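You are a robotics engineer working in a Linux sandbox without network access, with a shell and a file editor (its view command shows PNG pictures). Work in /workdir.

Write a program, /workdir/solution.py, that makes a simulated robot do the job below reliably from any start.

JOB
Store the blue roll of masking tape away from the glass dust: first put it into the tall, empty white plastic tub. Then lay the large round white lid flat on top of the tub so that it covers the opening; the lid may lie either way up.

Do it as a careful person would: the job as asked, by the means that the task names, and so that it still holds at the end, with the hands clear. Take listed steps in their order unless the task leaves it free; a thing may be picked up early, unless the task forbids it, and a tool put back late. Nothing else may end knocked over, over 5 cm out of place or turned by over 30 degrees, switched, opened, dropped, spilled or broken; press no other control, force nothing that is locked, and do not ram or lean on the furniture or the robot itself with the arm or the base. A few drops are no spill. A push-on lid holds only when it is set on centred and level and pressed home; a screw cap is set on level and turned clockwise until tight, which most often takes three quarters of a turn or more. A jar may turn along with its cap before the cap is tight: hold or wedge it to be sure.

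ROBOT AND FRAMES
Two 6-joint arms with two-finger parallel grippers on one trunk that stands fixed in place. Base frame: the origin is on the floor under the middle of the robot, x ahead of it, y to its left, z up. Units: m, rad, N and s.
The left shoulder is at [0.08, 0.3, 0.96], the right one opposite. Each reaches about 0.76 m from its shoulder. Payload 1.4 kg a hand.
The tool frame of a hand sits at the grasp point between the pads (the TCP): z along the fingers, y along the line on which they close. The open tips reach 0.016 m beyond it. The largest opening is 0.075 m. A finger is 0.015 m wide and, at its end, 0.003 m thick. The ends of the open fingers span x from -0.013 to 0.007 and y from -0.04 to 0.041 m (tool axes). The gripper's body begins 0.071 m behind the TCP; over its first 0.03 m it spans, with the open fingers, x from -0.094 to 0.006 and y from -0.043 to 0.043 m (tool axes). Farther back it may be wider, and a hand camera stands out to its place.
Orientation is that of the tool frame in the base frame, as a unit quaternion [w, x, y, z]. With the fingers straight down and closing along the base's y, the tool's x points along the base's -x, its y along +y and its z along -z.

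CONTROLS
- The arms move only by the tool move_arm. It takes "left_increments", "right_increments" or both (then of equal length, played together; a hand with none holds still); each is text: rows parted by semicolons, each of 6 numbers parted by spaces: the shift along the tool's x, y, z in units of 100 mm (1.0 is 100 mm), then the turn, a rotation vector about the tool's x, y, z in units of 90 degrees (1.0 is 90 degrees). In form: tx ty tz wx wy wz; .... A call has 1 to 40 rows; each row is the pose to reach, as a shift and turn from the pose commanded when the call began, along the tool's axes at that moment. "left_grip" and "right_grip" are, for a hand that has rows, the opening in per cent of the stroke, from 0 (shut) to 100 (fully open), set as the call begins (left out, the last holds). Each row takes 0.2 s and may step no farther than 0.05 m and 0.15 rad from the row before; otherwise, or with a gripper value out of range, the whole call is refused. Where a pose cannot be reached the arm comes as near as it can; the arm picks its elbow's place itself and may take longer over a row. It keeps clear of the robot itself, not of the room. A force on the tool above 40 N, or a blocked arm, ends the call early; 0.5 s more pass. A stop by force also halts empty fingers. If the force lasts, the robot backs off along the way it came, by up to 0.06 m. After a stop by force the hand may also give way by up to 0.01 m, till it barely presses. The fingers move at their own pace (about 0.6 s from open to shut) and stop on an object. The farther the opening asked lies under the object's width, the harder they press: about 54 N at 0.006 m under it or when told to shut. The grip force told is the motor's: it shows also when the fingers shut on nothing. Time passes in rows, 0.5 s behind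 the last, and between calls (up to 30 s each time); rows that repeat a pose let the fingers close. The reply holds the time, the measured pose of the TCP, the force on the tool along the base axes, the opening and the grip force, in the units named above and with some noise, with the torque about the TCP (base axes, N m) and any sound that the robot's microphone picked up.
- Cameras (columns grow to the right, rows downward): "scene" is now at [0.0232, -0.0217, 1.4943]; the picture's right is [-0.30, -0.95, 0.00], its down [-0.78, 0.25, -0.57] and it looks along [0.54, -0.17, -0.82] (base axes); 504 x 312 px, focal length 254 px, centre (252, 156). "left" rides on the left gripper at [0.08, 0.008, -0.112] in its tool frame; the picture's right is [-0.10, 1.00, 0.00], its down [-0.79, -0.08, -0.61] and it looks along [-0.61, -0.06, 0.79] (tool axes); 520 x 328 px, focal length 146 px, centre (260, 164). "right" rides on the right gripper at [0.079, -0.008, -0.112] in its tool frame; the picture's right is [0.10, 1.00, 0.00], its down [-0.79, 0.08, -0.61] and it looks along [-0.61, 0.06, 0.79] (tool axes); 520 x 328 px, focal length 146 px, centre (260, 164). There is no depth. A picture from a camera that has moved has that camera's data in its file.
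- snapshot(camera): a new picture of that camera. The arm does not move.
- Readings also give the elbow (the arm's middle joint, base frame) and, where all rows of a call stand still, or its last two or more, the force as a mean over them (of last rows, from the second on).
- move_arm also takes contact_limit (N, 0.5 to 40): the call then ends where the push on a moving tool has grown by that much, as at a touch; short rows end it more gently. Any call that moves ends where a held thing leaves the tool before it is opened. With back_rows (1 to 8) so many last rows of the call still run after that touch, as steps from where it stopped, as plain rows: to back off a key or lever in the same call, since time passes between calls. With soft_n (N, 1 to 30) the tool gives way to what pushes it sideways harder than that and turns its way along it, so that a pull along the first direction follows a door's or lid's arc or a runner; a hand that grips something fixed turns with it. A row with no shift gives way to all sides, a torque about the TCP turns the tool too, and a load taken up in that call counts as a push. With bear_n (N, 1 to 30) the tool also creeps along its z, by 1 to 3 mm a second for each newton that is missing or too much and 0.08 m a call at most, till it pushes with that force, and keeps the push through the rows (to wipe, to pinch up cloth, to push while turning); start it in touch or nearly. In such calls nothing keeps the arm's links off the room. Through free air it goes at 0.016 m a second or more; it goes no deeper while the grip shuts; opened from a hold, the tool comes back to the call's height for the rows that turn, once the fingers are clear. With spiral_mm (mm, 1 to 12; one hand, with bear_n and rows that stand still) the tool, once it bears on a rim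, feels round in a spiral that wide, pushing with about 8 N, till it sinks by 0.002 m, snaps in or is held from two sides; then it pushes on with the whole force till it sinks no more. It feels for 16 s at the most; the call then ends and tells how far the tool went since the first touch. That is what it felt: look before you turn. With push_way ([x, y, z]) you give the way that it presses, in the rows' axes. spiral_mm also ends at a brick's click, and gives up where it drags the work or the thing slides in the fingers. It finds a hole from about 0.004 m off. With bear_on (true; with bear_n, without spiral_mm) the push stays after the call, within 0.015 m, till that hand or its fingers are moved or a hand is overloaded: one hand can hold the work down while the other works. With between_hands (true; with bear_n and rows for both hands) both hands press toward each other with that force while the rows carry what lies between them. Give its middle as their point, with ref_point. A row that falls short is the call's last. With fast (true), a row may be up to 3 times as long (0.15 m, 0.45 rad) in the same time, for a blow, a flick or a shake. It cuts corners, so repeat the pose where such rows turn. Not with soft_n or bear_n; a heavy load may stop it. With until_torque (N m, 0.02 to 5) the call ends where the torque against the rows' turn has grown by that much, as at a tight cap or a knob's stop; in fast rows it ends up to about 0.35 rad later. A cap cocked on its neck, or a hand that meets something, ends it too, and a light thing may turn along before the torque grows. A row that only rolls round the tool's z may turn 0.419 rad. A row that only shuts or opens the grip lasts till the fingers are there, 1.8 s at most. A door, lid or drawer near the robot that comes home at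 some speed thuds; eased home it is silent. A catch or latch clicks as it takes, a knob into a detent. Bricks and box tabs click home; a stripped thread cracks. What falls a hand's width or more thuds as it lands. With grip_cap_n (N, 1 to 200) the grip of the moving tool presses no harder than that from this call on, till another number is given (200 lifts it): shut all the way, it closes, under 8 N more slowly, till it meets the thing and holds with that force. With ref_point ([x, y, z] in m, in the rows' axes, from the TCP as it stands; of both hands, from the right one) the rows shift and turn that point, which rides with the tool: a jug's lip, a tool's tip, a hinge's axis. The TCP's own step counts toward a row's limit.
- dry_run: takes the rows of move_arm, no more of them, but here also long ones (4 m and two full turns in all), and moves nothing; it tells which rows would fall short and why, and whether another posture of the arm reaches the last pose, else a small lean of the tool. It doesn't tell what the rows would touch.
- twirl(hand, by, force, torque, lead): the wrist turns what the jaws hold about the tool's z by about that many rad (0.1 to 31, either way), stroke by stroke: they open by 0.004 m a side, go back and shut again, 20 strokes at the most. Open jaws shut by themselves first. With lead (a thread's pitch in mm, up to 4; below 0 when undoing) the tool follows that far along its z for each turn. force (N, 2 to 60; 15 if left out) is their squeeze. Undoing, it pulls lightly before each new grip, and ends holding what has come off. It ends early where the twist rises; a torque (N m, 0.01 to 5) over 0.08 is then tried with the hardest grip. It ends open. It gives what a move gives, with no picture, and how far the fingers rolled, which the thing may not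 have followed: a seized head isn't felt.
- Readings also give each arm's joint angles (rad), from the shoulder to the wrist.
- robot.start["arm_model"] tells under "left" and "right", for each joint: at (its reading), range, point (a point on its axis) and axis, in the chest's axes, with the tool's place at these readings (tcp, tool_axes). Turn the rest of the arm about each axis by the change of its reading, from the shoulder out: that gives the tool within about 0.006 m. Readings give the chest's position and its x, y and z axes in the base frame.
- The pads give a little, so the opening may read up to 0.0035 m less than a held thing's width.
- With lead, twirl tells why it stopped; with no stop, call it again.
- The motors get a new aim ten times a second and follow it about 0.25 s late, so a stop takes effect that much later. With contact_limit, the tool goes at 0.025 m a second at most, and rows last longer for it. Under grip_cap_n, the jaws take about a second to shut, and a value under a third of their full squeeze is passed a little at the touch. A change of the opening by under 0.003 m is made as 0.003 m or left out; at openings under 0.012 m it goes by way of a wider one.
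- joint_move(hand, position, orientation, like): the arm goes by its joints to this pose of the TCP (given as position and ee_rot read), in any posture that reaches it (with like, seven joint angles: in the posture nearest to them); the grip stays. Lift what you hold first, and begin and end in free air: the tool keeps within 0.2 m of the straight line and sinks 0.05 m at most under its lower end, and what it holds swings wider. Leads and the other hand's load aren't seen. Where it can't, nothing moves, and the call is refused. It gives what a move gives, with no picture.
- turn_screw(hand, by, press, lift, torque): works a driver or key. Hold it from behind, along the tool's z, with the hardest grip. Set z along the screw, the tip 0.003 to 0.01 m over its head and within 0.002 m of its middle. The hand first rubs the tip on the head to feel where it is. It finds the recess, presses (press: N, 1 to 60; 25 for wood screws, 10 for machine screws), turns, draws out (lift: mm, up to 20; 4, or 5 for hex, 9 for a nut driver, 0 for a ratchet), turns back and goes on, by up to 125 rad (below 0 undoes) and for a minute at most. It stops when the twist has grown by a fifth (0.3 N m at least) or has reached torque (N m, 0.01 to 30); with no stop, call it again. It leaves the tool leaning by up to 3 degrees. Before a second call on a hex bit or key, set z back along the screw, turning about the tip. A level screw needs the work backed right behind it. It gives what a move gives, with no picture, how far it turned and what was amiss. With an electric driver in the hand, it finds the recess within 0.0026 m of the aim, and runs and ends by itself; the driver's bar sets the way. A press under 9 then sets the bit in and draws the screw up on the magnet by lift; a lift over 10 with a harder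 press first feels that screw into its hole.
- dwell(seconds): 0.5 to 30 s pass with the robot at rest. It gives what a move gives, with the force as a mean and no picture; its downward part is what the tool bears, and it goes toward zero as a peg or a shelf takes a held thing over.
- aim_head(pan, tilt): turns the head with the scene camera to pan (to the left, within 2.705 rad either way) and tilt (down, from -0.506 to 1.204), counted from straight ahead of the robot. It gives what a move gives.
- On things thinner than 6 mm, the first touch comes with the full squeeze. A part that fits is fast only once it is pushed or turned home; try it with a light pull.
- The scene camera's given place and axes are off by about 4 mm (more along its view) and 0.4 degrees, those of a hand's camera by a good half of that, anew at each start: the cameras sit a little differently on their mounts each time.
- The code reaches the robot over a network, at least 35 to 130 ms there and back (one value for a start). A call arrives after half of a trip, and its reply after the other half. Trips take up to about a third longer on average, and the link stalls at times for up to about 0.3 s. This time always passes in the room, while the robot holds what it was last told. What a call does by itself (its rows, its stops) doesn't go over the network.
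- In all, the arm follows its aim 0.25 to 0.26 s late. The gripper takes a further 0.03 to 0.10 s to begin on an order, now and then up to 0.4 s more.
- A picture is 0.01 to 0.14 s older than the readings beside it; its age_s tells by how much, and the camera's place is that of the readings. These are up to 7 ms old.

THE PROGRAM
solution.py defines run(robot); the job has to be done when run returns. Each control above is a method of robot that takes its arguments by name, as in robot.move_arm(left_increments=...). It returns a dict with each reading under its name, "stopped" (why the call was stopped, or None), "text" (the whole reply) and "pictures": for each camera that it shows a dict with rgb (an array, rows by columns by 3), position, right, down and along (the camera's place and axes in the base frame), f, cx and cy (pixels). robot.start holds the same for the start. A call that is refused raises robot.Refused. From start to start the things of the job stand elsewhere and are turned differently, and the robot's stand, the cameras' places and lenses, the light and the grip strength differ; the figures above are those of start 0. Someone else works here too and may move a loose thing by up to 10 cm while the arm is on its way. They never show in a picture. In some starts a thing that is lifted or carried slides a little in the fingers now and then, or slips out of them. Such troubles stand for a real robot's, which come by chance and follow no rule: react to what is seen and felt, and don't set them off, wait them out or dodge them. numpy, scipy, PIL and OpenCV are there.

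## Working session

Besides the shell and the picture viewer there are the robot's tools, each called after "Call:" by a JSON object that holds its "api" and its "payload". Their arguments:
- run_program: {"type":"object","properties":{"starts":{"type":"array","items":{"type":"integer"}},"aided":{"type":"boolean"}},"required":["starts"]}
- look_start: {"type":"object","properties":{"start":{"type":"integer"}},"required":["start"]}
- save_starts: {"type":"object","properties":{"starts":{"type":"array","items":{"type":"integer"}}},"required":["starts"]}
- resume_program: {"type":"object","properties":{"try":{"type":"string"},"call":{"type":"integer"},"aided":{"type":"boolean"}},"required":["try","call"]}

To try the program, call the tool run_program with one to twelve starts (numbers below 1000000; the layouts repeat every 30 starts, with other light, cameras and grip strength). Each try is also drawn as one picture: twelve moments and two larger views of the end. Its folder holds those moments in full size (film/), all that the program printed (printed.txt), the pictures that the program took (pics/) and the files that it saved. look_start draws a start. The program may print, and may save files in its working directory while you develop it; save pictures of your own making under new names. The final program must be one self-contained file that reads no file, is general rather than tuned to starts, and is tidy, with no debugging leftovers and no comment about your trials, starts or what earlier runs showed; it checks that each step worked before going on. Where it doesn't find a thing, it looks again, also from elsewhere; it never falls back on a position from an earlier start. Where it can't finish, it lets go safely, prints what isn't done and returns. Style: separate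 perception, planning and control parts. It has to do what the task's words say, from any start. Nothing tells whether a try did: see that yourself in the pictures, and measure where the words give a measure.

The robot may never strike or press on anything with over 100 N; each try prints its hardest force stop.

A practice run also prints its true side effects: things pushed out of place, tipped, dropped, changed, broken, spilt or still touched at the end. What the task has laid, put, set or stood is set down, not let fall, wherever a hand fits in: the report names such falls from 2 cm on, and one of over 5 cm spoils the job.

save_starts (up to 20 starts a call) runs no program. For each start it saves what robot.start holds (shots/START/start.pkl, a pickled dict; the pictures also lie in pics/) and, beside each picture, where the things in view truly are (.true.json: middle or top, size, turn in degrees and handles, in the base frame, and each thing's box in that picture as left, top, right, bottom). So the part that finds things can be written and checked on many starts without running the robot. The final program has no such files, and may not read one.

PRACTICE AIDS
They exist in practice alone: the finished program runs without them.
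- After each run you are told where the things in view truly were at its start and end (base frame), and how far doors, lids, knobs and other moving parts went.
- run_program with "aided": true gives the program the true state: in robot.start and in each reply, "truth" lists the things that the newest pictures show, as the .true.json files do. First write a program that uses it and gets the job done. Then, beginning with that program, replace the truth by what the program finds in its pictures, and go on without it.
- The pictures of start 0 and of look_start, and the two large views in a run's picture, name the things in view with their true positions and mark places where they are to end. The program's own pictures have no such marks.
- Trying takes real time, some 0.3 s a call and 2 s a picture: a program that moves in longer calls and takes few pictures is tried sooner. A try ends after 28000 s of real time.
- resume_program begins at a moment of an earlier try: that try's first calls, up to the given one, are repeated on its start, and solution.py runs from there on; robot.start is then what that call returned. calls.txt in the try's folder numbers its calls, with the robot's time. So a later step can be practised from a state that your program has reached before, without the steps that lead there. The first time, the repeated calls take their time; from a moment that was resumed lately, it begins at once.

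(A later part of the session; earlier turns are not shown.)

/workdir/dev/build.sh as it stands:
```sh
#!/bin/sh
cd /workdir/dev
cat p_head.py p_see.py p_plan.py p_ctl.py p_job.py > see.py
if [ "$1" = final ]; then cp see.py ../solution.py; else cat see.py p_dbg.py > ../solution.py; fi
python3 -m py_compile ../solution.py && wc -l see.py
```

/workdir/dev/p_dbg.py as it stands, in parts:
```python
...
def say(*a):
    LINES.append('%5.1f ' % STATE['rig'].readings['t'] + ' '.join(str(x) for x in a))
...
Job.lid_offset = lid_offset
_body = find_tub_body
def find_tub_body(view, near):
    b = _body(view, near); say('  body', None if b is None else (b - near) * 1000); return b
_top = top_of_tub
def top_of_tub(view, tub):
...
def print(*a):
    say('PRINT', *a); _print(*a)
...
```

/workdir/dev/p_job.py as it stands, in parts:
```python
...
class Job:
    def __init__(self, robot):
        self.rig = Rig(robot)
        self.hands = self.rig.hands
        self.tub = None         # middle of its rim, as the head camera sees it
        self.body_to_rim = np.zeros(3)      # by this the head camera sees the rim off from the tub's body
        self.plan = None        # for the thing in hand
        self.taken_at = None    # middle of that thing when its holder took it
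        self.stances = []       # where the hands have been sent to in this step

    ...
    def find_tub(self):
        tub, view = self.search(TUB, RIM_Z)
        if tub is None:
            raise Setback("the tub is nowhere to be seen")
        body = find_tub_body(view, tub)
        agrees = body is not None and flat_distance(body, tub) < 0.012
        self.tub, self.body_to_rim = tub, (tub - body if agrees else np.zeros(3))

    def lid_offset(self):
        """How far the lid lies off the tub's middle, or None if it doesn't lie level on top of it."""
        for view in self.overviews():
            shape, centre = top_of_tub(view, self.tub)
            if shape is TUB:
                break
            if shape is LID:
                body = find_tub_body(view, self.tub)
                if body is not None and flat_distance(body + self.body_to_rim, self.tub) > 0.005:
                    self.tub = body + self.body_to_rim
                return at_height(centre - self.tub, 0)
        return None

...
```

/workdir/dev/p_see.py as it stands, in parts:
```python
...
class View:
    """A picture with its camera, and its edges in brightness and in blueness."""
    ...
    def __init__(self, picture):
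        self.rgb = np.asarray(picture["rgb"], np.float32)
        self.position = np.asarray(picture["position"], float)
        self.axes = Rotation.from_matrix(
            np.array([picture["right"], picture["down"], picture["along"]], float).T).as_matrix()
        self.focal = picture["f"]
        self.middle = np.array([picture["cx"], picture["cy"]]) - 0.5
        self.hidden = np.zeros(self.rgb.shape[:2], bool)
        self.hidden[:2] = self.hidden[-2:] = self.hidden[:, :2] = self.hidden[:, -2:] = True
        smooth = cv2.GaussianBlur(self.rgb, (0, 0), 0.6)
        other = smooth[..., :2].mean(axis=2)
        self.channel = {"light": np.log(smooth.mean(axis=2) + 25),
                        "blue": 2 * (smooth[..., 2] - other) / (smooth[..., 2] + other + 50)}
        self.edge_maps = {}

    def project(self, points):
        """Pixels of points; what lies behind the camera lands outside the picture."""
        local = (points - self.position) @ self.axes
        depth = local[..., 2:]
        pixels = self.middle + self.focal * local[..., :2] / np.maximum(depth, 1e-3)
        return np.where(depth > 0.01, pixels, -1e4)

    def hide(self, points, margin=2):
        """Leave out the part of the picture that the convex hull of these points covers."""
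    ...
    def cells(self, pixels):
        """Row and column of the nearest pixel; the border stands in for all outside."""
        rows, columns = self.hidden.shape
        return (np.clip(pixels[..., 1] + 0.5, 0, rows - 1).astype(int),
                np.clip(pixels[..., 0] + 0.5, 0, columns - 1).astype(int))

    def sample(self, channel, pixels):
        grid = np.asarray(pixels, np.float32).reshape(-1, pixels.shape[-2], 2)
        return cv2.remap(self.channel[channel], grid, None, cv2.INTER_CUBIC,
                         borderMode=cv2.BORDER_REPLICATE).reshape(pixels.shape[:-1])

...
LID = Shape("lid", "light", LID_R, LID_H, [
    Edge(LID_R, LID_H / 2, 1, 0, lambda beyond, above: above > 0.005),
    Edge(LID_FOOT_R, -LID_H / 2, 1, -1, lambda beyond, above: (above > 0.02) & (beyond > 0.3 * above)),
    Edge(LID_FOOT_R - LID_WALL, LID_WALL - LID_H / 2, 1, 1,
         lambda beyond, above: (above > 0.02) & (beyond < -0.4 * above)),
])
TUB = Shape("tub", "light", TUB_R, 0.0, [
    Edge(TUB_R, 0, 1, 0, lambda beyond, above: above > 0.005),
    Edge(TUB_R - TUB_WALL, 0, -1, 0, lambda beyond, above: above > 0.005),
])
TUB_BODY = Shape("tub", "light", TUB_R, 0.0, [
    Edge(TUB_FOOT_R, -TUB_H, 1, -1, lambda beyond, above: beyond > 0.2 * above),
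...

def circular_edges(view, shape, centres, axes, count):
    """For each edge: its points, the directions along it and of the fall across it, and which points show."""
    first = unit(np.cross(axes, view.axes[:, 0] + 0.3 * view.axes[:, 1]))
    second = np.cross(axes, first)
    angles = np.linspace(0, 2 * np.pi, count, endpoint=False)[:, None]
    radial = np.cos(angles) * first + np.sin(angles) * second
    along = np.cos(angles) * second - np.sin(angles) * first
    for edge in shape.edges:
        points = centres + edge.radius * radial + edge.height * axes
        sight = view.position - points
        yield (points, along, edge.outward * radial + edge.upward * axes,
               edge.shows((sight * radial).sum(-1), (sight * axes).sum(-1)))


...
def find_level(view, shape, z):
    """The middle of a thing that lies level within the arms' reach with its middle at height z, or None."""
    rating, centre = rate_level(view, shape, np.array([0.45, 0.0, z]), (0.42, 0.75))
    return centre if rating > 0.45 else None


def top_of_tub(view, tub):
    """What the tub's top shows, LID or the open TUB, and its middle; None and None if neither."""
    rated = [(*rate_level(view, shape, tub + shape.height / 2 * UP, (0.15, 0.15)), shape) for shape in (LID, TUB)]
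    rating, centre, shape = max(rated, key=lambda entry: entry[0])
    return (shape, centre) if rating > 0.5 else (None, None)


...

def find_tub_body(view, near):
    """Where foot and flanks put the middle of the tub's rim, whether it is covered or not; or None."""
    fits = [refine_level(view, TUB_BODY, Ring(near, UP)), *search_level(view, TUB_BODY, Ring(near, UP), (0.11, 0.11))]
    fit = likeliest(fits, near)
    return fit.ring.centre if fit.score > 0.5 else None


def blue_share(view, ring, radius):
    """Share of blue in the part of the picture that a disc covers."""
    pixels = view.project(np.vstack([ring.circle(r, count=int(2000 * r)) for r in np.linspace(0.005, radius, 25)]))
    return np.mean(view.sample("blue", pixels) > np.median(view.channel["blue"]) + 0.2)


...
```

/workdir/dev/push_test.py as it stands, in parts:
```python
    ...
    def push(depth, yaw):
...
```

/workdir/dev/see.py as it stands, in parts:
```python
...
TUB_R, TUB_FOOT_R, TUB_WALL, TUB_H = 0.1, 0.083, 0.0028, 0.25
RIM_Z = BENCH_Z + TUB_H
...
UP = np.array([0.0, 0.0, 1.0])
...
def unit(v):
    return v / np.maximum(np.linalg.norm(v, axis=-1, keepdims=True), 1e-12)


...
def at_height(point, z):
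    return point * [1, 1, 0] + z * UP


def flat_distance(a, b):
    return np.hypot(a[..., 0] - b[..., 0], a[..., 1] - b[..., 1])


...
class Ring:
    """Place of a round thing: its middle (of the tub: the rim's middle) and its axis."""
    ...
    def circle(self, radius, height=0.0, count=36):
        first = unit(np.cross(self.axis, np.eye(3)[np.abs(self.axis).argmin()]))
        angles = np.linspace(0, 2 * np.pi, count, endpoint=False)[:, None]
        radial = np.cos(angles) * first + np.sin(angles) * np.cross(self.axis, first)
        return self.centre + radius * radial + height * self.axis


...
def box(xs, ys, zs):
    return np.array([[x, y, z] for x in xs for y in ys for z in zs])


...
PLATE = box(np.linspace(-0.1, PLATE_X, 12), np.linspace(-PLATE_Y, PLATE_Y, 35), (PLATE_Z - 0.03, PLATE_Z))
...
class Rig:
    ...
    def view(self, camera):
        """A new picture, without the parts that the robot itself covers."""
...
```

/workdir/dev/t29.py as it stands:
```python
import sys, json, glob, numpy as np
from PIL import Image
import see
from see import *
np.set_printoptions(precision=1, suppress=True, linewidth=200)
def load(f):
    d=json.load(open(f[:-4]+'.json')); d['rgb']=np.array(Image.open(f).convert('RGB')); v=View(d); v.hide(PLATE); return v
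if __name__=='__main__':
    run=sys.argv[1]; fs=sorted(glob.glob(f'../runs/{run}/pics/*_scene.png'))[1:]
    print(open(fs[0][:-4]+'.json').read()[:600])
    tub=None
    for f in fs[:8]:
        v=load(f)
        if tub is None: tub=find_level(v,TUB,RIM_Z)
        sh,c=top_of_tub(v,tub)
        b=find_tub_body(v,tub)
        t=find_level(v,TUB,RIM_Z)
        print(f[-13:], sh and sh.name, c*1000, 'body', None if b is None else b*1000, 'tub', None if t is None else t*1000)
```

Call:
{"api": "run_program", "payload": {"starts": [2,5,6,14], "aided": true}}

```text
start 2: the program ran to its end; ended at 170 s after 72 calls; force stops 0; side effects: none; picture: runs/018_start2/film.png
truly, at the start (base frame, m): masking tape middle [0.541, 0.301, 0.752], turned 167.0 degrees; kiln wash tub middle [0.569, -0.227, 0.865], turned -25.0 degrees; kiln wash tub lid middle [0.588, 0.068, 0.749], turned -93.0 degrees; marker pen middle [0.6, 0.47, 0.749], turned -90.0 degrees; lighter button middle [0.755, 0.237, 0.761], slid to -0.0 (shut 0.0, open 0.006); spark lighter middle [0.755, 0.208, 0.75], turned -90.0 degrees; glass mashing tweezers middle [0.8, 0.225, 0.748], turned -90.0 degrees; coral base on its handle middle [0.774, 0.541, 0.767], turned -90.0 degrees; tweezer arm middle [0.812, 0.203, 0.748], turned to -0.0 degrees (shut 0.0, open 5.0)
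truly, at the end (base frame, m): masking tape middle [0.541, 0.301, 0.752], turned 167.0 degrees; kiln wash tub middle [0.59, -0.263, 0.865], turned -25.0 degrees; kiln wash tub lid middle [0.59, -0.26, 0.999], turned -99.0 degrees
truly, parts that move: lighter button slides from 0 (shut) to 6 (open) mm: -0 at the start, -0 to -0 on the way, -0 at the end; tweezer arm turns from 0 (shut) to 5 (open) degrees: -0 at the start, -0 to -0 on the way, -0 at the end; kiln door turns from 0 (shut) to 92 (open) degrees: 0 at the start, 0 to 0 on the way, 0 at the end; ultraviolet lamp slider slides from 0 (shut) to 8 (open) mm: -0 at the start, -0 to -0 on the way, -0 at the end
Setback: the lid has moved.
[[0.569, -0.227, 0.865], [0.569, -0.227, 0.865], [0.573, -0.236, 0.865], [0.587, -0.247, 0.865], [0.59, -0.263, 0.865]]

start 5: the program ran to its end; ended at 141 s after 61 calls; force stops 0; side effects: none; picture: runs/018_start5/film.png
truly, at the start (base frame, m): masking tape middle [0.45, 0.211, 0.752], turned -73.0 degrees; kiln wash tub middle [0.493, -0.289, 0.865], turned 87.0 degrees; kiln wash tub lid middle [0.5, -0.03, 0.749], turned -90.0 degrees; marker pen middle [0.5, 0.37, 0.749], turned -90.0 degrees; coral base on its handle middle [0.674, 0.441, 0.767], turned -90.0 degrees; spark lighter middle [0.655, 0.108, 0.75], turned -90.0 degrees; lighter button middle [0.655, 0.137, 0.761], slid to -0.0 (shut 0.0, open 0.006); glass mashing tweezers middle [0.7, 0.125, 0.748], turned -90.0 degrees; tungsten pick middle [0.745, 0.14, 0.747], turned -90.0 degrees; tweezer arm middle [0.712, 0.103, 0.748], turned to -0.0 degrees (shut 0.0, open 5.0); ultraviolet hand lamp middle [0.655, -0.127, 0.754], turned -90.0 degrees; graphite reamer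 middle [0.775, 0.138, 0.749], turned -90.0 degrees; lid middle [0.735, -0.245, 0.81], turned -90.0 degrees; quench jar middle [0.725, -0.33, 0.79], turned -90.0 degrees; coral frit jar middle [0.735, -0.245, 0.776], turned -90.0 degrees
truly, at the end (base frame, m): masking tape middle [0.45, 0.211, 0.752], turned -73.0 degrees; kiln wash tub middle [0.505, -0.315, 0.865], turned 90.0 degrees; kiln wash tub lid middle [0.507, -0.313, 0.999], turned -97.0 degrees
truly, parts that move: lighter button slides from 0 (shut) to 6 (open) mm: -0 at the start, -0 to -0 on the way, -0 at the end; tweezer arm turns from 0 (shut) to 5 (open) degrees: -0 at the start, -0 to -0 on the way, -0 at the end; ultraviolet lamp slider slides from 0 (shut) to 8 (open) mm: -0 at the start, -0 to -0 on the way, -0 at the end; hood fan switch turns from 0 (shut) to 90 (open) degrees: 0 at the start, 0 to 0 on the way, 0 at the end
[[0.493, -0.289, 0.865], [0.493, -0.289, 0.865], [0.496, -0.293, 0.865], [0.502, -0.302, 0.865], [0.505, -0.315, 0.865]]

start 6: the program ran to its end; ended at 138 s after 59 calls; force stops 0; side effects: none; picture: runs/018_start6/film.png
truly, at the start (base frame, m): masking tape middle [0.493, 0.265, 0.752], turned 96.0 degrees; kiln wash tub middle [0.48, -0.282, 0.865], turned 90.0 degrees; kiln wash tub lid middle [0.402, -0.031, 0.749], turned 86.0 degrees; marker pen middle [0.45, 0.42, 0.749], turned -90.0 degrees; spark lighter middle [0.605, 0.158, 0.75], turned -90.0 degrees; lighter button middle [0.605, 0.187, 0.761], slid to -0.0 (shut 0.0, open 0.006); coral base on its handle middle [0.624, 0.491, 0.767], turned -90.0 degrees; glass mashing tweezers middle [0.65, 0.175, 0.748], turned -90.0 degrees; tweezer arm middle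 [0.662, 0.153, 0.748], turned to -0.0 degrees (shut 0.0, open 5.0); tungsten pick middle [0.695, 0.19, 0.747], turned -90.0 degrees; graphite reamer middle [0.725, 0.188, 0.749], turned -90.0 degrees; scrap glass tin middle [0.65, -0.385, 0.77], turned -90.0 degrees; sponge middle [0.404, -0.573, 0.549]; quench jar middle [0.675, -0.28, 0.79], turned -90.0 degrees; graphite paddle middle [0.775, 0.153, 0.75], turned -90.0 degrees; lid middle [0.685, -0.195, 0.81], turned -90.0 degrees
truly, at the end (base frame, m): masking tape middle [0.493, 0.265, 0.752], turned 96.0 degrees; kiln wash tub middle [0.499, -0.314, 0.865], turned 92.0 degrees; kiln wash tub lid middle [0.501, -0.311, 0.999], turned 101.0 degrees; marker pen middle [0.45, 0.42, 0.749], turned -90.0 degrees
truly, parts that move: lighter button slides from 0 (shut) to 6 (open) mm: -0 at the start, -0 to -0 on the way, -0 at the end; tweezer arm turns from 0 (shut) to 5 (open) degrees: -0 at the start, -0 to -0 on the way, -0 at the end; ultraviolet lamp slider slides from 0 (shut) to 8 (open) mm: -0 at the start, -0 to -0 on the way, -0 at the end; kiln door turns from 0 (shut) to 92 (open) degrees: 0 at the start, 0 to 0 on the way, 0 at the end; kiln rod flap turns from 0 (shut) to 120 (open) degrees: -0 at the start, -0 to -0 on the way, -0 at the end
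[[0.48, -0.282, 0.865], [0.48, -0.282, 0.865], [0.484, -0.29, 0.865], [0.495, -0.303, 0.865], [0.499, -0.314, 0.865]]

start 14: the program ran to its end; ended at 169 s after 75 calls; force stops 0; side effects: none; picture: runs/018_start14/film.png
truly, at the start (base frame, m): masking tape middle [0.559, 0.217, 0.752], turned -15.0 degrees; kiln wash tub middle [0.442, -0.307, 0.865], turned -92.0 degrees; kiln wash tub lid middle [0.478, -0.023, 0.749], turned 71.0 degrees; marker pen middle [0.5, 0.37, 0.749], turned -90.0 degrees; coral base on its handle middle [0.674, 0.441, 0.767], turned -90.0 degrees; spark lighter middle [0.655, 0.108, 0.75], turned -90.0 degrees; lighter button middle [0.655, 0.137, 0.761], slid to -0.0 (shut 0.0, open 0.006); ultraviolet hand lamp middle [0.655, -0.127, 0.754], turned -90.0 degrees; quench jar middle [0.725, -0.33, 0.79], turned -90.0 degrees; lid middle [0.735, -0.245, 0.81], turned -90.0 degrees; scrap glass tin middle [0.7, -0.435, 0.77], turned -90.0 degrees; coral frit jar middle [0.735, -0.245, 0.776], turned -90.0 degrees; glass mashing tweezers middle [0.7, 0.125, 0.748], turned -90.0 degrees; lid middle [0.75, -0.18, 0.81], turned -90.0 degrees; cobalt frit jar middle [0.75, -0.18, 0.776], turned -90.0 degrees; tungsten pick middle [0.745, 0.14, 0.747], turned -90.0 degrees
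truly, at the end (base frame, m): masking tape middle [0.559, 0.217, 0.752], turned -15.0 degrees; kiln wash tub middle [0.456, -0.336, 0.865], turned -90.0 degrees; kiln wash tub lid middle [0.456, -0.335, 0.999], turned 62.0 degrees
truly, parts that move: lighter button slides from 0 (shut) to 6 (open) mm: -0 at the start, -0 to -0 on the way, -0 at the end; tweezer arm turns from 0 (shut) to 5 (open) degrees: -0 at the start, -0 to -0 on the way, -0 at the end; ultraviolet lamp slider slides from 0 (shut) to 8 (open) mm: -0 at the start, -0 to -0 on the way, -0 at the end
Setback: the lid left the right hand.
[[0.442, -0.307, 0.865], [0.442, -0.307, 0.865], [0.447, -0.313, 0.865], [0.454, -0.323, 0.865], [0.456, -0.336, 0.865]]
```

```bash
cd /workdir/dev; ./build.sh final; cat > t31.py <<'E'
from t29 import *
import pickle, time
def tub_shift(before, view, tub, mode=0):
    rings = [Ring(tub, UP).circle(TUB_FOOT_R + share * (TUB_R - TUB_FOOT_R) + extra, (share - 1) * TUB_H, 90)
             for share in np.linspace(0, 0.7, 15) for extra in EXTRA]
    points = np.vstack(rings)
    facing = (unit(at_height(points - tub, 0)) * unit(at_height(before.position - points, 0))).sum(1)
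    points = points[facing > FACE]
    pixels = before.project(points)
    points = points[~before.hidden[before.cells(pixels)] & ~view.hidden[view.cells(view.project(points))]]
    was = before.sample("light", before.project(points))
    best = np.zeros(3)
    for step in (0.004, 0.001):
        shifts = best + step * box(range(-12, 13), range(-12, 13), [0])
        change = view.sample("light", view.project(points + shifts[:, None])) - was
        change -= np.median(change, axis=1, keepdims=True)
        cost = np.minimum(np.abs(change), CAP).mean(1)
        best = shifts[cost.argmin()]
    return best, cost.min()
def mk(p):
    v=View(p); v.hide(PLATE); return v
if __name__=='__main__':
  for EXTRA,FACE,CAP in (((0,),0.0,0.1),((0,),0.15,0.1),((0,0.004),0.0,0.1),((0,0.004),-0.1,0.3)):
    print(EXTRA,FACE,CAP)
    for d in sorted(glob.glob('../runs/018_*')):
        out=pickle.load(open(d+'/push.pkl','rb')); a=mk(out[0][0]); tub=find_level(a,TUB,RIM_Z); t0=np.array(out[0][1]['kiln wash tub'])
        row=[]
        for p,t in out[1:]:
            T=time.time(); s,c=tub_shift(a,mk(p),tub); row.append('%s->%s %.3f'%(((np.array(t['kiln wash tub'])-t0)*1000)[:2], ((s-(np.array(t['kiln wash tub'])-t0))*1000)[:2],c))
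        print(d[-10:],' | '.join(row), '%.2fs'%(time.time()-T))
E
python3 t31.py
```

```text
1294 see.py
(0,) 0.0 0.1
18_start14 [0. 0.]->[0. 0.] 0.027 | [ 5. -6.]->[-1.  0.] 0.037 | [ 12. -16.]->[-0. -1.] 0.035 | [ 14. -29.]->[-0. -2.] 0.036 0.06s
018_start2 [0. 0.]->[ 1. -1.] 0.018 | [ 4. -9.]->[-0. -0.] 0.023 | [ 18. -20.]->[-1. -0.] 0.029 | [ 21. -36.]->[-0.  0.] 0.023 0.06s
018_start5 [0. 0.]->[ 0. -1.] 0.038 | [ 3. -4.]->[-0. -1.] 0.040 | [  9. -13.]->[ 1. -2.] 0.041 | [ 12. -26.]->[-13. -20.] 0.045 0.06s
018_start6 [0. 0.]->[-1.  0.] 0.022 | [ 4. -8.]->[1. 0.] 0.025 | [ 15. -21.]->[-2.  1.] 0.030 | [ 19. -32.]->[-0.  0.] 0.029 0.05s
(0,) 0.15 0.1
18_start14 [0. 0.]->[0. 0.] 0.026 | [ 5. -6.]->[-0.  1.] 0.036 | [ 12. -16.]->[-0. -1.] 0.035 | [ 14. -29.]->[-0. -2.] 0.037 0.05s
018_start2 [0. 0.]->[0. 0.] 0.018 | [ 4. -9.]->[-1.  1.] 0.023 | [ 18. -20.]->[-1. -0.] 0.028 | [ 21. -36.]->[-0.  0.] 0.021 0.05s
018_start5 [0. 0.]->[ 0. -1.] 0.038 | [ 3. -4.]->[ -9. -13.] 0.041 | [  9. -13.]->[ 1. -2.] 0.042 | [ 12. -26.]->[-13. -20.] 0.044 0.05s
018_start6 [0. 0.]->[-1.  0.] 0.022 | [ 4. -8.]->[-0.  1.] 0.025 | [ 15. -21.]->[-2.  1.] 0.030 | [ 19. -32.]->[1. 0.] 0.028 0.05s
(0, 0.004) 0.0 0.1
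18_start14 [0. 0.]->[0. 0.] 0.024 | [ 5. -6.]->[-1.  0.] 0.036 | [ 12. -16.]->[-0. -1.] 0.034 | [ 14. -29.]->[-0. -1.] 0.037 0.10s
018_start2 [0. 0.]->[0. 0.] 0.018 | [ 4. -9.]->[-1.  1.] 0.023 | [ 18. -20.]->[-0. -0.] 0.028 | [ 21. -36.]->[-0.  0.] 0.024 0.11s
018_start5 [0. 0.]->[ 0. -1.] 0.033 | [ 3. -4.]->[-1.  0.] 0.037 | [  9. -13.]->[ 1. -2.] 0.039 | [ 12. -26.]->[ 1. -2.] 0.042 0.10s
018_start6 [0. 0.]->[-1.  0.] 0.023 | [ 4. -8.]->[-0.  1.] 0.026 | [ 15. -21.]->[-1.  1.] 0.032 | [ 19. -32.]->[-0.  0.] 0.031 0.10s
(0, 0.004) -0.1 0.3
18_start14 [0. 0.]->[0. 0.] 0.025 | [ 5. -6.]->[-1.  0.] 0.036 | [ 12. -16.]->[-0. -1.] 0.034 | [ 14. -29.]->[-0. -1.] 0.038 0.11s
018_start2 [0. 0.]->[0. 0.] 0.018 | [ 4. -9.]->[-0. -0.] 0.023 | [ 18. -20.]->[ 1. -1.] 0.029 | [ 21. -36.]->[-0.  0.] 0.025 0.11s
018_start5 [0. 0.]->[ 0. -1.] 0.035 | [ 3. -4.]->[-1.  0.] 0.037 | [  9. -13.]->[ 1. -2.] 0.040 | [ 12. -26.]->[-1. -1.] 0.045 0.10s
018_start6 [0. 0.]->[0. 0.] 0.023 | [ 4. -8.]->[-0.  1.] 0.026 | [ 15. -21.]->[-1.  1.] 0.033 | [ 19. -32.]->[-0.  0.] 0.033 0.10s
```

```bash
cd /workdir/dev; cat > t32.py <<'E'
from t29 import *
import pickle, time, os
def tub_shift(before, view, tub, EXTRA, FACE, SIG, TOP, mode):
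    for v in (before, view):
        v.channel['detail'] = v.channel['light'] - (cv2.GaussianBlur(v.channel['light'], (0, 0), SIG) if SIG else 0)
    rings = [Ring(tub, UP).circle(TUB_FOOT_R + share * (TUB_R - TUB_FOOT_R) + extra, (share - 1) * TUB_H, 90)
             for share in np.linspace(0, TOP, 15) for extra in EXTRA]
    points = np.vstack(rings)
    facing = (unit(at_height(points - tub, 0)) * unit(at_height(before.position - points, 0))).sum(1)
    points = points[facing > FACE]
    pixels = before.project(points)
    points = points[~before.hidden[before.cells(pixels)] & ~view.hidden[view.cells(view.project(points))]]
    was = before.sample("detail", before.project(points))
    best = np.zeros(3)
    for step in (0.003, 0.0005):
        shifts = best + step * box(range(-15, 16), range(-15, 16), [0])
        now = view.sample("detail", view.project(points + shifts[:, None]))
        if mode == 0:
            change = now - was
            change -= np.median(change, axis=1, keepdims=True)
            cost = np.minimum(np.abs(change), 0.1).mean(1)
        else:
            cost = 1 - unit(now - now.mean(1, keepdims=True)) @ unit(was - was.mean())
        best = shifts[cost.argmin()]
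        if step > 0.002: far = cost[np.linalg.norm(shifts - best, axis=1) > 0.01].min()
    return best, cost.min() / far
def mk(p):
    v=View(p); v.hide(PLATE); return v
cases=[]
for d in sorted(glob.glob('../runs/018_*')):
    out=pickle.load(open(d+'/push.pkl','rb')); a=mk(out[0][0]); tub=find_level(a,TUB,RIM_Z); t0=np.array(out[0][1]['kiln wash tub'])
    for p,t in out[1:]: cases.append((d[-10:],a,mk(p),tub,np.array(t['kiln wash tub'])-t0))
for d in sorted(glob.glob('../runs/017_*')):
    fs=sorted(glob.glob(d+'/pics/*_scene.png'))[1:]; a=None
    for f in fs[:6]:
        v=load(f); t=find_level(v,TUB,RIM_Z)
        if t is not None and top_of_tub(v,t)[0] is TUB: a,tub=v,t
        elif a is not None: cases.append((d[-10:],a,v,tub,np.zeros(3))); break
print(len(cases))
for cfg in [((0,.004),0,0,.7,0),((0,.004),0,3,.7,0),((0,.004),0,3,.7,1),((0,.004),0,0,.7,1),((0,.004),0,2,.7,1),((0,.004),0,5,.7,1),((0,.004),0,3,.5,1),((0,),0,3,.7,1),((0,),0,3,.5,1),((0,),-0.1,3,.5,1),((0,.004),0,3,.5,0),((0,),0,3,.5,0)]:
    r=[(tub_shift(a,v,tub,*cfg),s) for _,a,v,tub,s in cases]
    e=np.array([np.linalg.norm(b-s) for (b,m),s in r])*1000; m=np.array([m for (b,m),s in r])
    print(cfg,'err mean %.1f max %.1f | unmoved max %.1f | ratio mean %.2f max %.2f'%(e.mean(),e.max(),e[16:].max(),m.mean(),m.max()))
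E
python3 t32.py
```

```text
28
((0, 0.004), 0, 0, 0.7, 0) err mean 0.8 max 2.9 | unmoved max 1.6 | ratio mean 0.59 max 0.87
((0, 0.004), 0, 3, 0.7, 0) err mean 0.3 max 1.1 | unmoved max 0.0 | ratio mean 0.44 max 0.67
((0, 0.004), 0, 3, 0.7, 1) err mean 0.3 max 1.1 | unmoved max 0.0 | ratio mean 0.13 max 0.33
((0, 0.004), 0, 0, 0.7, 1) err mean 0.5 max 2.1 | unmoved max 1.1 | ratio mean 0.24 max 0.54
((0, 0.004), 0, 2, 0.7, 1) err mean 0.3 max 1.1 | unmoved max 0.0 | ratio mean 0.13 max 0.29
((0, 0.004), 0, 5, 0.7, 1) err mean 0.4 max 1.4 | unmoved max 0.0 | ratio mean 0.14 max 0.36
((0, 0.004), 0, 3, 0.5, 1) err mean 0.3 max 1.1 | unmoved max 0.0 | ratio mean 0.13 max 0.35
((0,), 0, 3, 0.7, 1) err mean 0.3 max 1.8 | unmoved max 0.5 | ratio mean 0.19 max 0.57
((0,), 0, 3, 0.5, 1) err mean 0.5 max 4.3 | unmoved max 4.3 | ratio mean 0.18 max 0.67
((0,), -0.1, 3, 0.5, 1) err mean 0.6 max 4.3 | unmoved max 4.3 | ratio mean 0.19 max 0.70
((0, 0.004), 0, 3, 0.5, 0) err mean 0.4 max 1.8 | unmoved max 0.7 | ratio mean 0.42 max 0.68
((0,), 0, 3, 0.5, 0) err mean 0.4 max 2.1 | unmoved max 0.7 | ratio mean 0.46 max 0.75
```

```bash
cd /workdir/dev; cp -r /workdir/dev /tmp/dev_v1; python3 - <<'E'
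s=open('p_see.py').read()
old=s[s.index('TUB_BODY = Shape'):s.index('\n\ndef circular_edges')]
s=s.replace(old,'')
old=s[s.index('def find_tub_body'):s.index('def blue_share')]
new='''def tub_shift(before, view, tub):
    """How far the tub has shifted since the picture before, told by the looks of its wall."""
    wall = np.vstack([Ring(tub, UP).circle(TUB_R - depth * (TUB_R - TUB_FOOT_R) + beyond, -depth * TUB_H, 90)
                      for depth in np.linspace(0.3, 1, 15) for beyond in (0, 0.004)])
    wall = wall[(at_height(wall - tub, 0) * (before.position - wall)).sum(1) > 0]
    looks = unit(before.sample("detail", before.project(wall)))
    shift = np.zeros(3)
    for step in (0.003, 0.0005):
        shifts = shift + step * np.mgrid[-15:16, -15:16, 0:1].reshape(3, -1).T
        likeness = unit(view.sample("detail", view.project(wall + shifts[:, None]))) @ looks
        shift = shifts[likeness.argmax()]
    return shift if likeness.max() > 0.6 else np.zeros(3)


'''
s=s.replace(old,new)
s=s.replace('''        self.channel = {"light": np.log(smooth.mean(axis=2) + 25),
''','''        light = np.log(smooth.mean(axis=2) + 25)
        self.channel = {"light": light, "detail": light - cv2.GaussianBlur(light, (0, 0), 3),
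''')
open('p_see.py','w').write(s)
s=open('p_job.py').read()
s=s.replace('''        self.body_to_rim = np.zeros(3)      # by this the head camera sees the rim off from the tub's body
''','''        self.tub_seen = None    # the newest picture of the open tub, and the rim's middle in it
''')
s=s.replace('''        body = find_tub_body(view, tub)
        agrees = body is not None and flat_distance(body, tub) < 0.012
        self.tub, self.body_to_rim = tub, (tub - body if agrees else np.zeros(3))
''','''        self.tub, self.tub_seen = tub, (view, tub)
''')
s=s.replace('''                body = find_tub_body(view, self.tub)
                if body is not None and flat_distance(body + self.body_to_rim, self.tub) > 0.005:
                    self.tub = body + self.body_to_rim
''','''                before, tub = self.tub_seen
                self.tub = tub + tub_shift(before, view, tub)
''')
open('p_job.py','w').write(s)
s=open('p_dbg.py').read()
old=s[s.index('_body = find_tub_body'):s.index('_top = top_of_tub')]
s=s.replace(old,'''_shift = tub_shift
def tub_shift(*a):
    b = _shift(*a); say('  shift', b * 1000); return b
''')
open('p_dbg.py','w').write(s)
E
./build.sh final; sed -n '/^TUB = /,/^def circular/p' p_see.py
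cat > t33.py <<'E'
from t29 import *
import pickle, os
from multiprocessing import Pool
def mk(p):
    v=View(p); v.hide(PLATE); return v
def like(before, view, tub, shift):
    wall = np.vstack([Ring(tub, UP).circle(TUB_R - depth * (TUB_R - TUB_FOOT_R) + beyond, -depth * TUB_H, 90)
                      for depth in np.linspace(0.3, 1, 15) for beyond in (0, 0.004)])
    wall = wall[(at_height(wall - tub, 0) * (before.position - wall)).sum(1) > 0]
    return unit(before.sample("detail", before.project(wall))) @ unit(view.sample("detail", view.project(wall+shift)))
def one(d):
    if os.path.exists(d+'/log.pkl'):
        L=pickle.load(open(d+'/log.pkl','rb'))
        L=L[1] if isinstance(L,tuple) else L
        seq=[(e['pic'],{t['name']:t['centre'] for t in e['truth'] or []}) for e in L if isinstance(e,dict) and e.get('kind')=='pic' and e['camera']=='scene']
    elif os.path.exists(d+'/push.pkl'): seq=pickle.load(open(d+'/push.pkl','rb'))
    else: return []
    a=None; out=[]
    for p,t in seq:
        if 'kiln wash tub' not in t or 'kiln wash tub lid' not in t: continue
        v=mk(p); T=np.array(t['kiln wash tub']); Ld=np.array(t['kiln wash tub lid'])
        if Ld[2]<0.8:
            tub=find_level(v,TUB,RIM_Z)
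            if tub is not None: a=(v,tub,T)
        elif a and abs(Ld[2]-0.999)<0.002:
            sh,c=top_of_tub(v,a[1])
            if sh is not LID: out.append((d[-14:],None,None,None,None)); continue
            s=tub_shift(a[0],v,a[1])
            out.append((d[-14:],((c-a[1]-s)-(Ld-T))[:2]*1000,(s-(T-a[2]))[:2]*1000,like(a[0],v,a[1],s),(Ld-T)[:2]*1000))
    return out
if __name__=='__main__':
    with Pool(os.cpu_count()) as P: R=sum(P.map(one,sorted(glob.glob('../runs/0[01]*'))),[])
    print(len(R),[r[0] for r in R if r[1] is None]); R=[r for r in R if r[1] is not None]
    e=np.array([r[1] for r in R]); s=np.array([r[2] for r in R]); l=np.array([r[3] for r in R])
    print('offset err mean',e.mean(0),'sd',e.std(0),'norm sorted',np.sort(np.linalg.norm(e,axis=1))[-10:])
    print('shift err',np.sort(np.linalg.norm(s,axis=1))[-10:]); print('likeness',np.sort(l)[:10]*100)
E
nproc; time python3 t33.py
```

```text
1296 see.py
TUB = Shape("tub", "light", TUB_R, 0.0, [
    Edge(TUB_R, 0, 1, 0, lambda beyond, above: above > 0.005),
    Edge(TUB_R - TUB_WALL, 0, -1, 0, lambda beyond, above: above > 0.005),
])


def circular_edges(view, shape, centres, axes, count):
2
120 ['uns/009_start0', 'uns/009_start0', 'uns/009_start0', 'uns/009_start0', 'uns/009_start0']
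offset err mean [ 1.5 -1. ] sd [0.7 0.7] norm sorted [2.7 2.8 2.8 2.8 2.8 2.8 3.  3.  3.9 4.7]
shift err [1.1 1.1 1.1 1.4 1.4 4.  4.5 4.5 4.5 4.5]
likeness [88.  89.7 89.7 89.8 90.  90.1 90.2 90.4 91.2 92.5]
real	0m59.577s
user	1m49.937s
sys	0m3.829s
```

```bash
cd /workdir/dev; cat > t34.py <<'E'
from t33 import *
with Pool(2) as P: R=sum(P.map(one,sorted(glob.glob('../runs/0[01]*'))),[])
for r in R:
    if r[1] is not None and (np.linalg.norm(r[2])>2 or np.linalg.norm(r[1])>3.2): print(r)
L=pickle.load(open('../runs/009_start0/log.pkl','rb')); L=L[1] if isinstance(L,tuple) else L
seq=[e for e in L if e.get('kind')=='pic' and e['camera']=='scene']
for e in seq: print(e['n'], np.round(e['pic']['along'],2)*100, [(t['name'],t['centre']) for t in e['truth'] if 'kiln wash' in t['name']])
E
python3 t34.py
```

```text
('uns/009_start0', array([-0. , -0.1]), array([-4. , -0.5]), np.float32(0.9012808), array([-8., -3.]))
('uns/009_start0', array([ 0.6, -0.3]), array([-4.5, -0.5]), np.float32(0.9044476), array([-8., -1.]))
('uns/009_start0', array([0.9, 0.6]), array([-4.5, -0.5]), np.float32(0.9015783), array([-8., -3.]))
('uns/009_start0', array([ 0.7, -1.1]), array([-4.5,  0. ]), np.float32(0.8967176), array([-7., -1.]))
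('uns/009_start0', array([ 0.8, -0.2]), array([-4.5, -0.5]), np.float32(0.9003833), array([-7., -3.]))
('ns/013_start27', array([ 3.1, -2.4]), array([0., 0.]), np.float32(0.98474884), array([4., 1.]))
('uns/018_start2', array([ 3. , -3.6]), array([-1. ,  0.5]), np.float32(0.879953), array([0., 0.]))
1 [ 58.   0. -81.] [('kiln wash tub', [0.501, -0.37, 0.865]), ('kiln wash tub lid', [0.509, -0.092, 0.749])]
10 [ 58.   0. -81.] [('kiln wash tub', [0.502, -0.37, 0.865]), ('kiln wash tub lid', [0.509, -0.092, 0.749])]
17 [ 58.   0. -81.] [('kiln wash tub', [0.502, -0.37, 0.865]), ('kiln wash tub lid', [0.494, -0.373, 0.999])]
18 [ 58.   0. -81.] [('kiln wash tub', [0.502, -0.37, 0.865]), ('kiln wash tub lid', [0.494, -0.373, 0.999])]
19 [ 48.  26. -84.] [('kiln wash tub', [0.502, -0.37, 0.865]), ('kiln wash tub lid', [0.494, -0.373, 0.999])]
20 [ 48. -26. -84.] [('kiln wash tub', [0.502, -0.37, 0.865]), ('kiln wash tub lid', [0.494, -0.373, 0.999])]
23 [ 58.  -0. -81.] [('kiln wash tub', [0.502, -0.37, 0.865]), ('kiln wash tub lid', [0.494, -0.373, 0.999])]
30 [ 58.  -0. -81.] [('kiln wash tub', [0.502, -0.37, 0.865]), ('kiln wash tub lid', [0.494, -0.371, 0.999])]
31 [ 58.  -0. -81.] [('kiln wash tub', [0.502, -0.37, 0.865]), ('kiln wash tub lid', [0.494, -0.371, 0.999])]
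32 [ 48.  26. -84.] [('kiln wash tub', [0.502, -0.37, 0.865]), ('kiln wash tub lid', [0.494, -0.371, 0.999])]
33 [ 48. -26. -84.] [('kiln wash tub', [0.502, -0.37, 0.865]), ('kiln wash tub lid', [0.494, -0.371, 0.999])]
36 [ 58.  -0. -81.] [('kiln wash tub', [0.502, -0.37, 0.865]), ('kiln wash tub lid', [0.494, -0.371, 0.999])]
43 [ 58.  -0. -81.] [('kiln wash tub', [0.502, -0.37, 0.865]), ('kiln wash tub lid', [0.494, -0.373, 0.999])]
44 [ 58.  -0. -81.] [('kiln wash tub', [0.502, -0.37, 0.865]), ('kiln wash tub lid', [0.494, -0.373, 0.999])]
45 [ 47.  26. -84.] [('kiln wash tub', [0.502, -0.37, 0.865]), ('kiln wash tub lid', [0.494, -0.373, 0.999])]
46 [ 47. -26. -84.] [('kiln wash tub', [0.502, -0.37, 0.865]), ('kiln wash tub lid', [0.494, -0.373, 0.999])]
49 [ 58.   0. -81.] [('kiln wash tub', [0.502, -0.37, 0.865]), ('kiln wash tub lid', [0.494, -0.373, 0.999])]
56 [ 58.   0. -81.] [('kiln wash tub', [0.502, -0.37, 0.865]), ('kiln wash tub lid', [0.495, -0.371, 0.999])]
57 [ 58.   0. -81.] [('kiln wash tub', [0.502, -0.37, 0.865]), ('kiln wash tub lid', [0.495, -0.371, 0.999])]
58 [ 47.  26. -84.] [('kiln wash tub', [0.502, -0.37, 0.865]), ('kiln wash tub lid', [0.495, -0.371, 0.999])]
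59 [ 48. -26. -84.] [('kiln wash tub', [0.502, -0.37, 0.865]), ('kiln wash tub lid', [0.495, -0.371, 0.999])]
62 [ 58.  -0. -81.] [('kiln wash tub', [0.502, -0.37, 0.865]), ('kiln wash tub lid', [0.495, -0.371, 0.999])]
69 [ 58.  -0. -81.] [('kiln wash tub', [0.502, -0.37, 0.865]), ('kiln wash tub lid', [0.495, -0.373, 0.999])]
70 [ 58.  -0. -81.] [('kiln wash tub', [0.502, -0.37, 0.865]), ('kiln wash tub lid', [0.495, -0.373, 0.999])]
71 [ 47.  26. -84.] [('kiln wash tub', [0.502, -0.37, 0.865]), ('kiln wash tub lid', [0.495, -0.373, 0.999])]
72 [ 47. -26. -84.] [('kiln wash tub', [0.502, -0.37, 0.865]), ('kiln wash tub lid', [0.495, -0.373, 0.999])]
75 [ 58.  -0. -81.] [('kiln wash tub', [0.502, -0.37, 0.865]), ('kiln wash tub lid', [0.495, -0.373, 0.999])]
82 [ 58.  -0. -81.] [('kiln wash tub', [0.502, -0.37, 0.865]), ('kiln wash tub lid', [0.495, -0.372, 0.999])]
```

```bash
cd /workdir/dev; ./build.sh final; awk 'length>120{print FILENAME": "FNR}' ../solution.py; grep -n -i -E 'truth|open\(|pickle|imwrite|debug|trial|\.save|TUB_BODY|body_to_rim' ../solution.py; md5sum ../solution.py
```

```text
1296 see.py
f75aab5592ca7d2346fe8b5c8182dacf  ../solution.py
```

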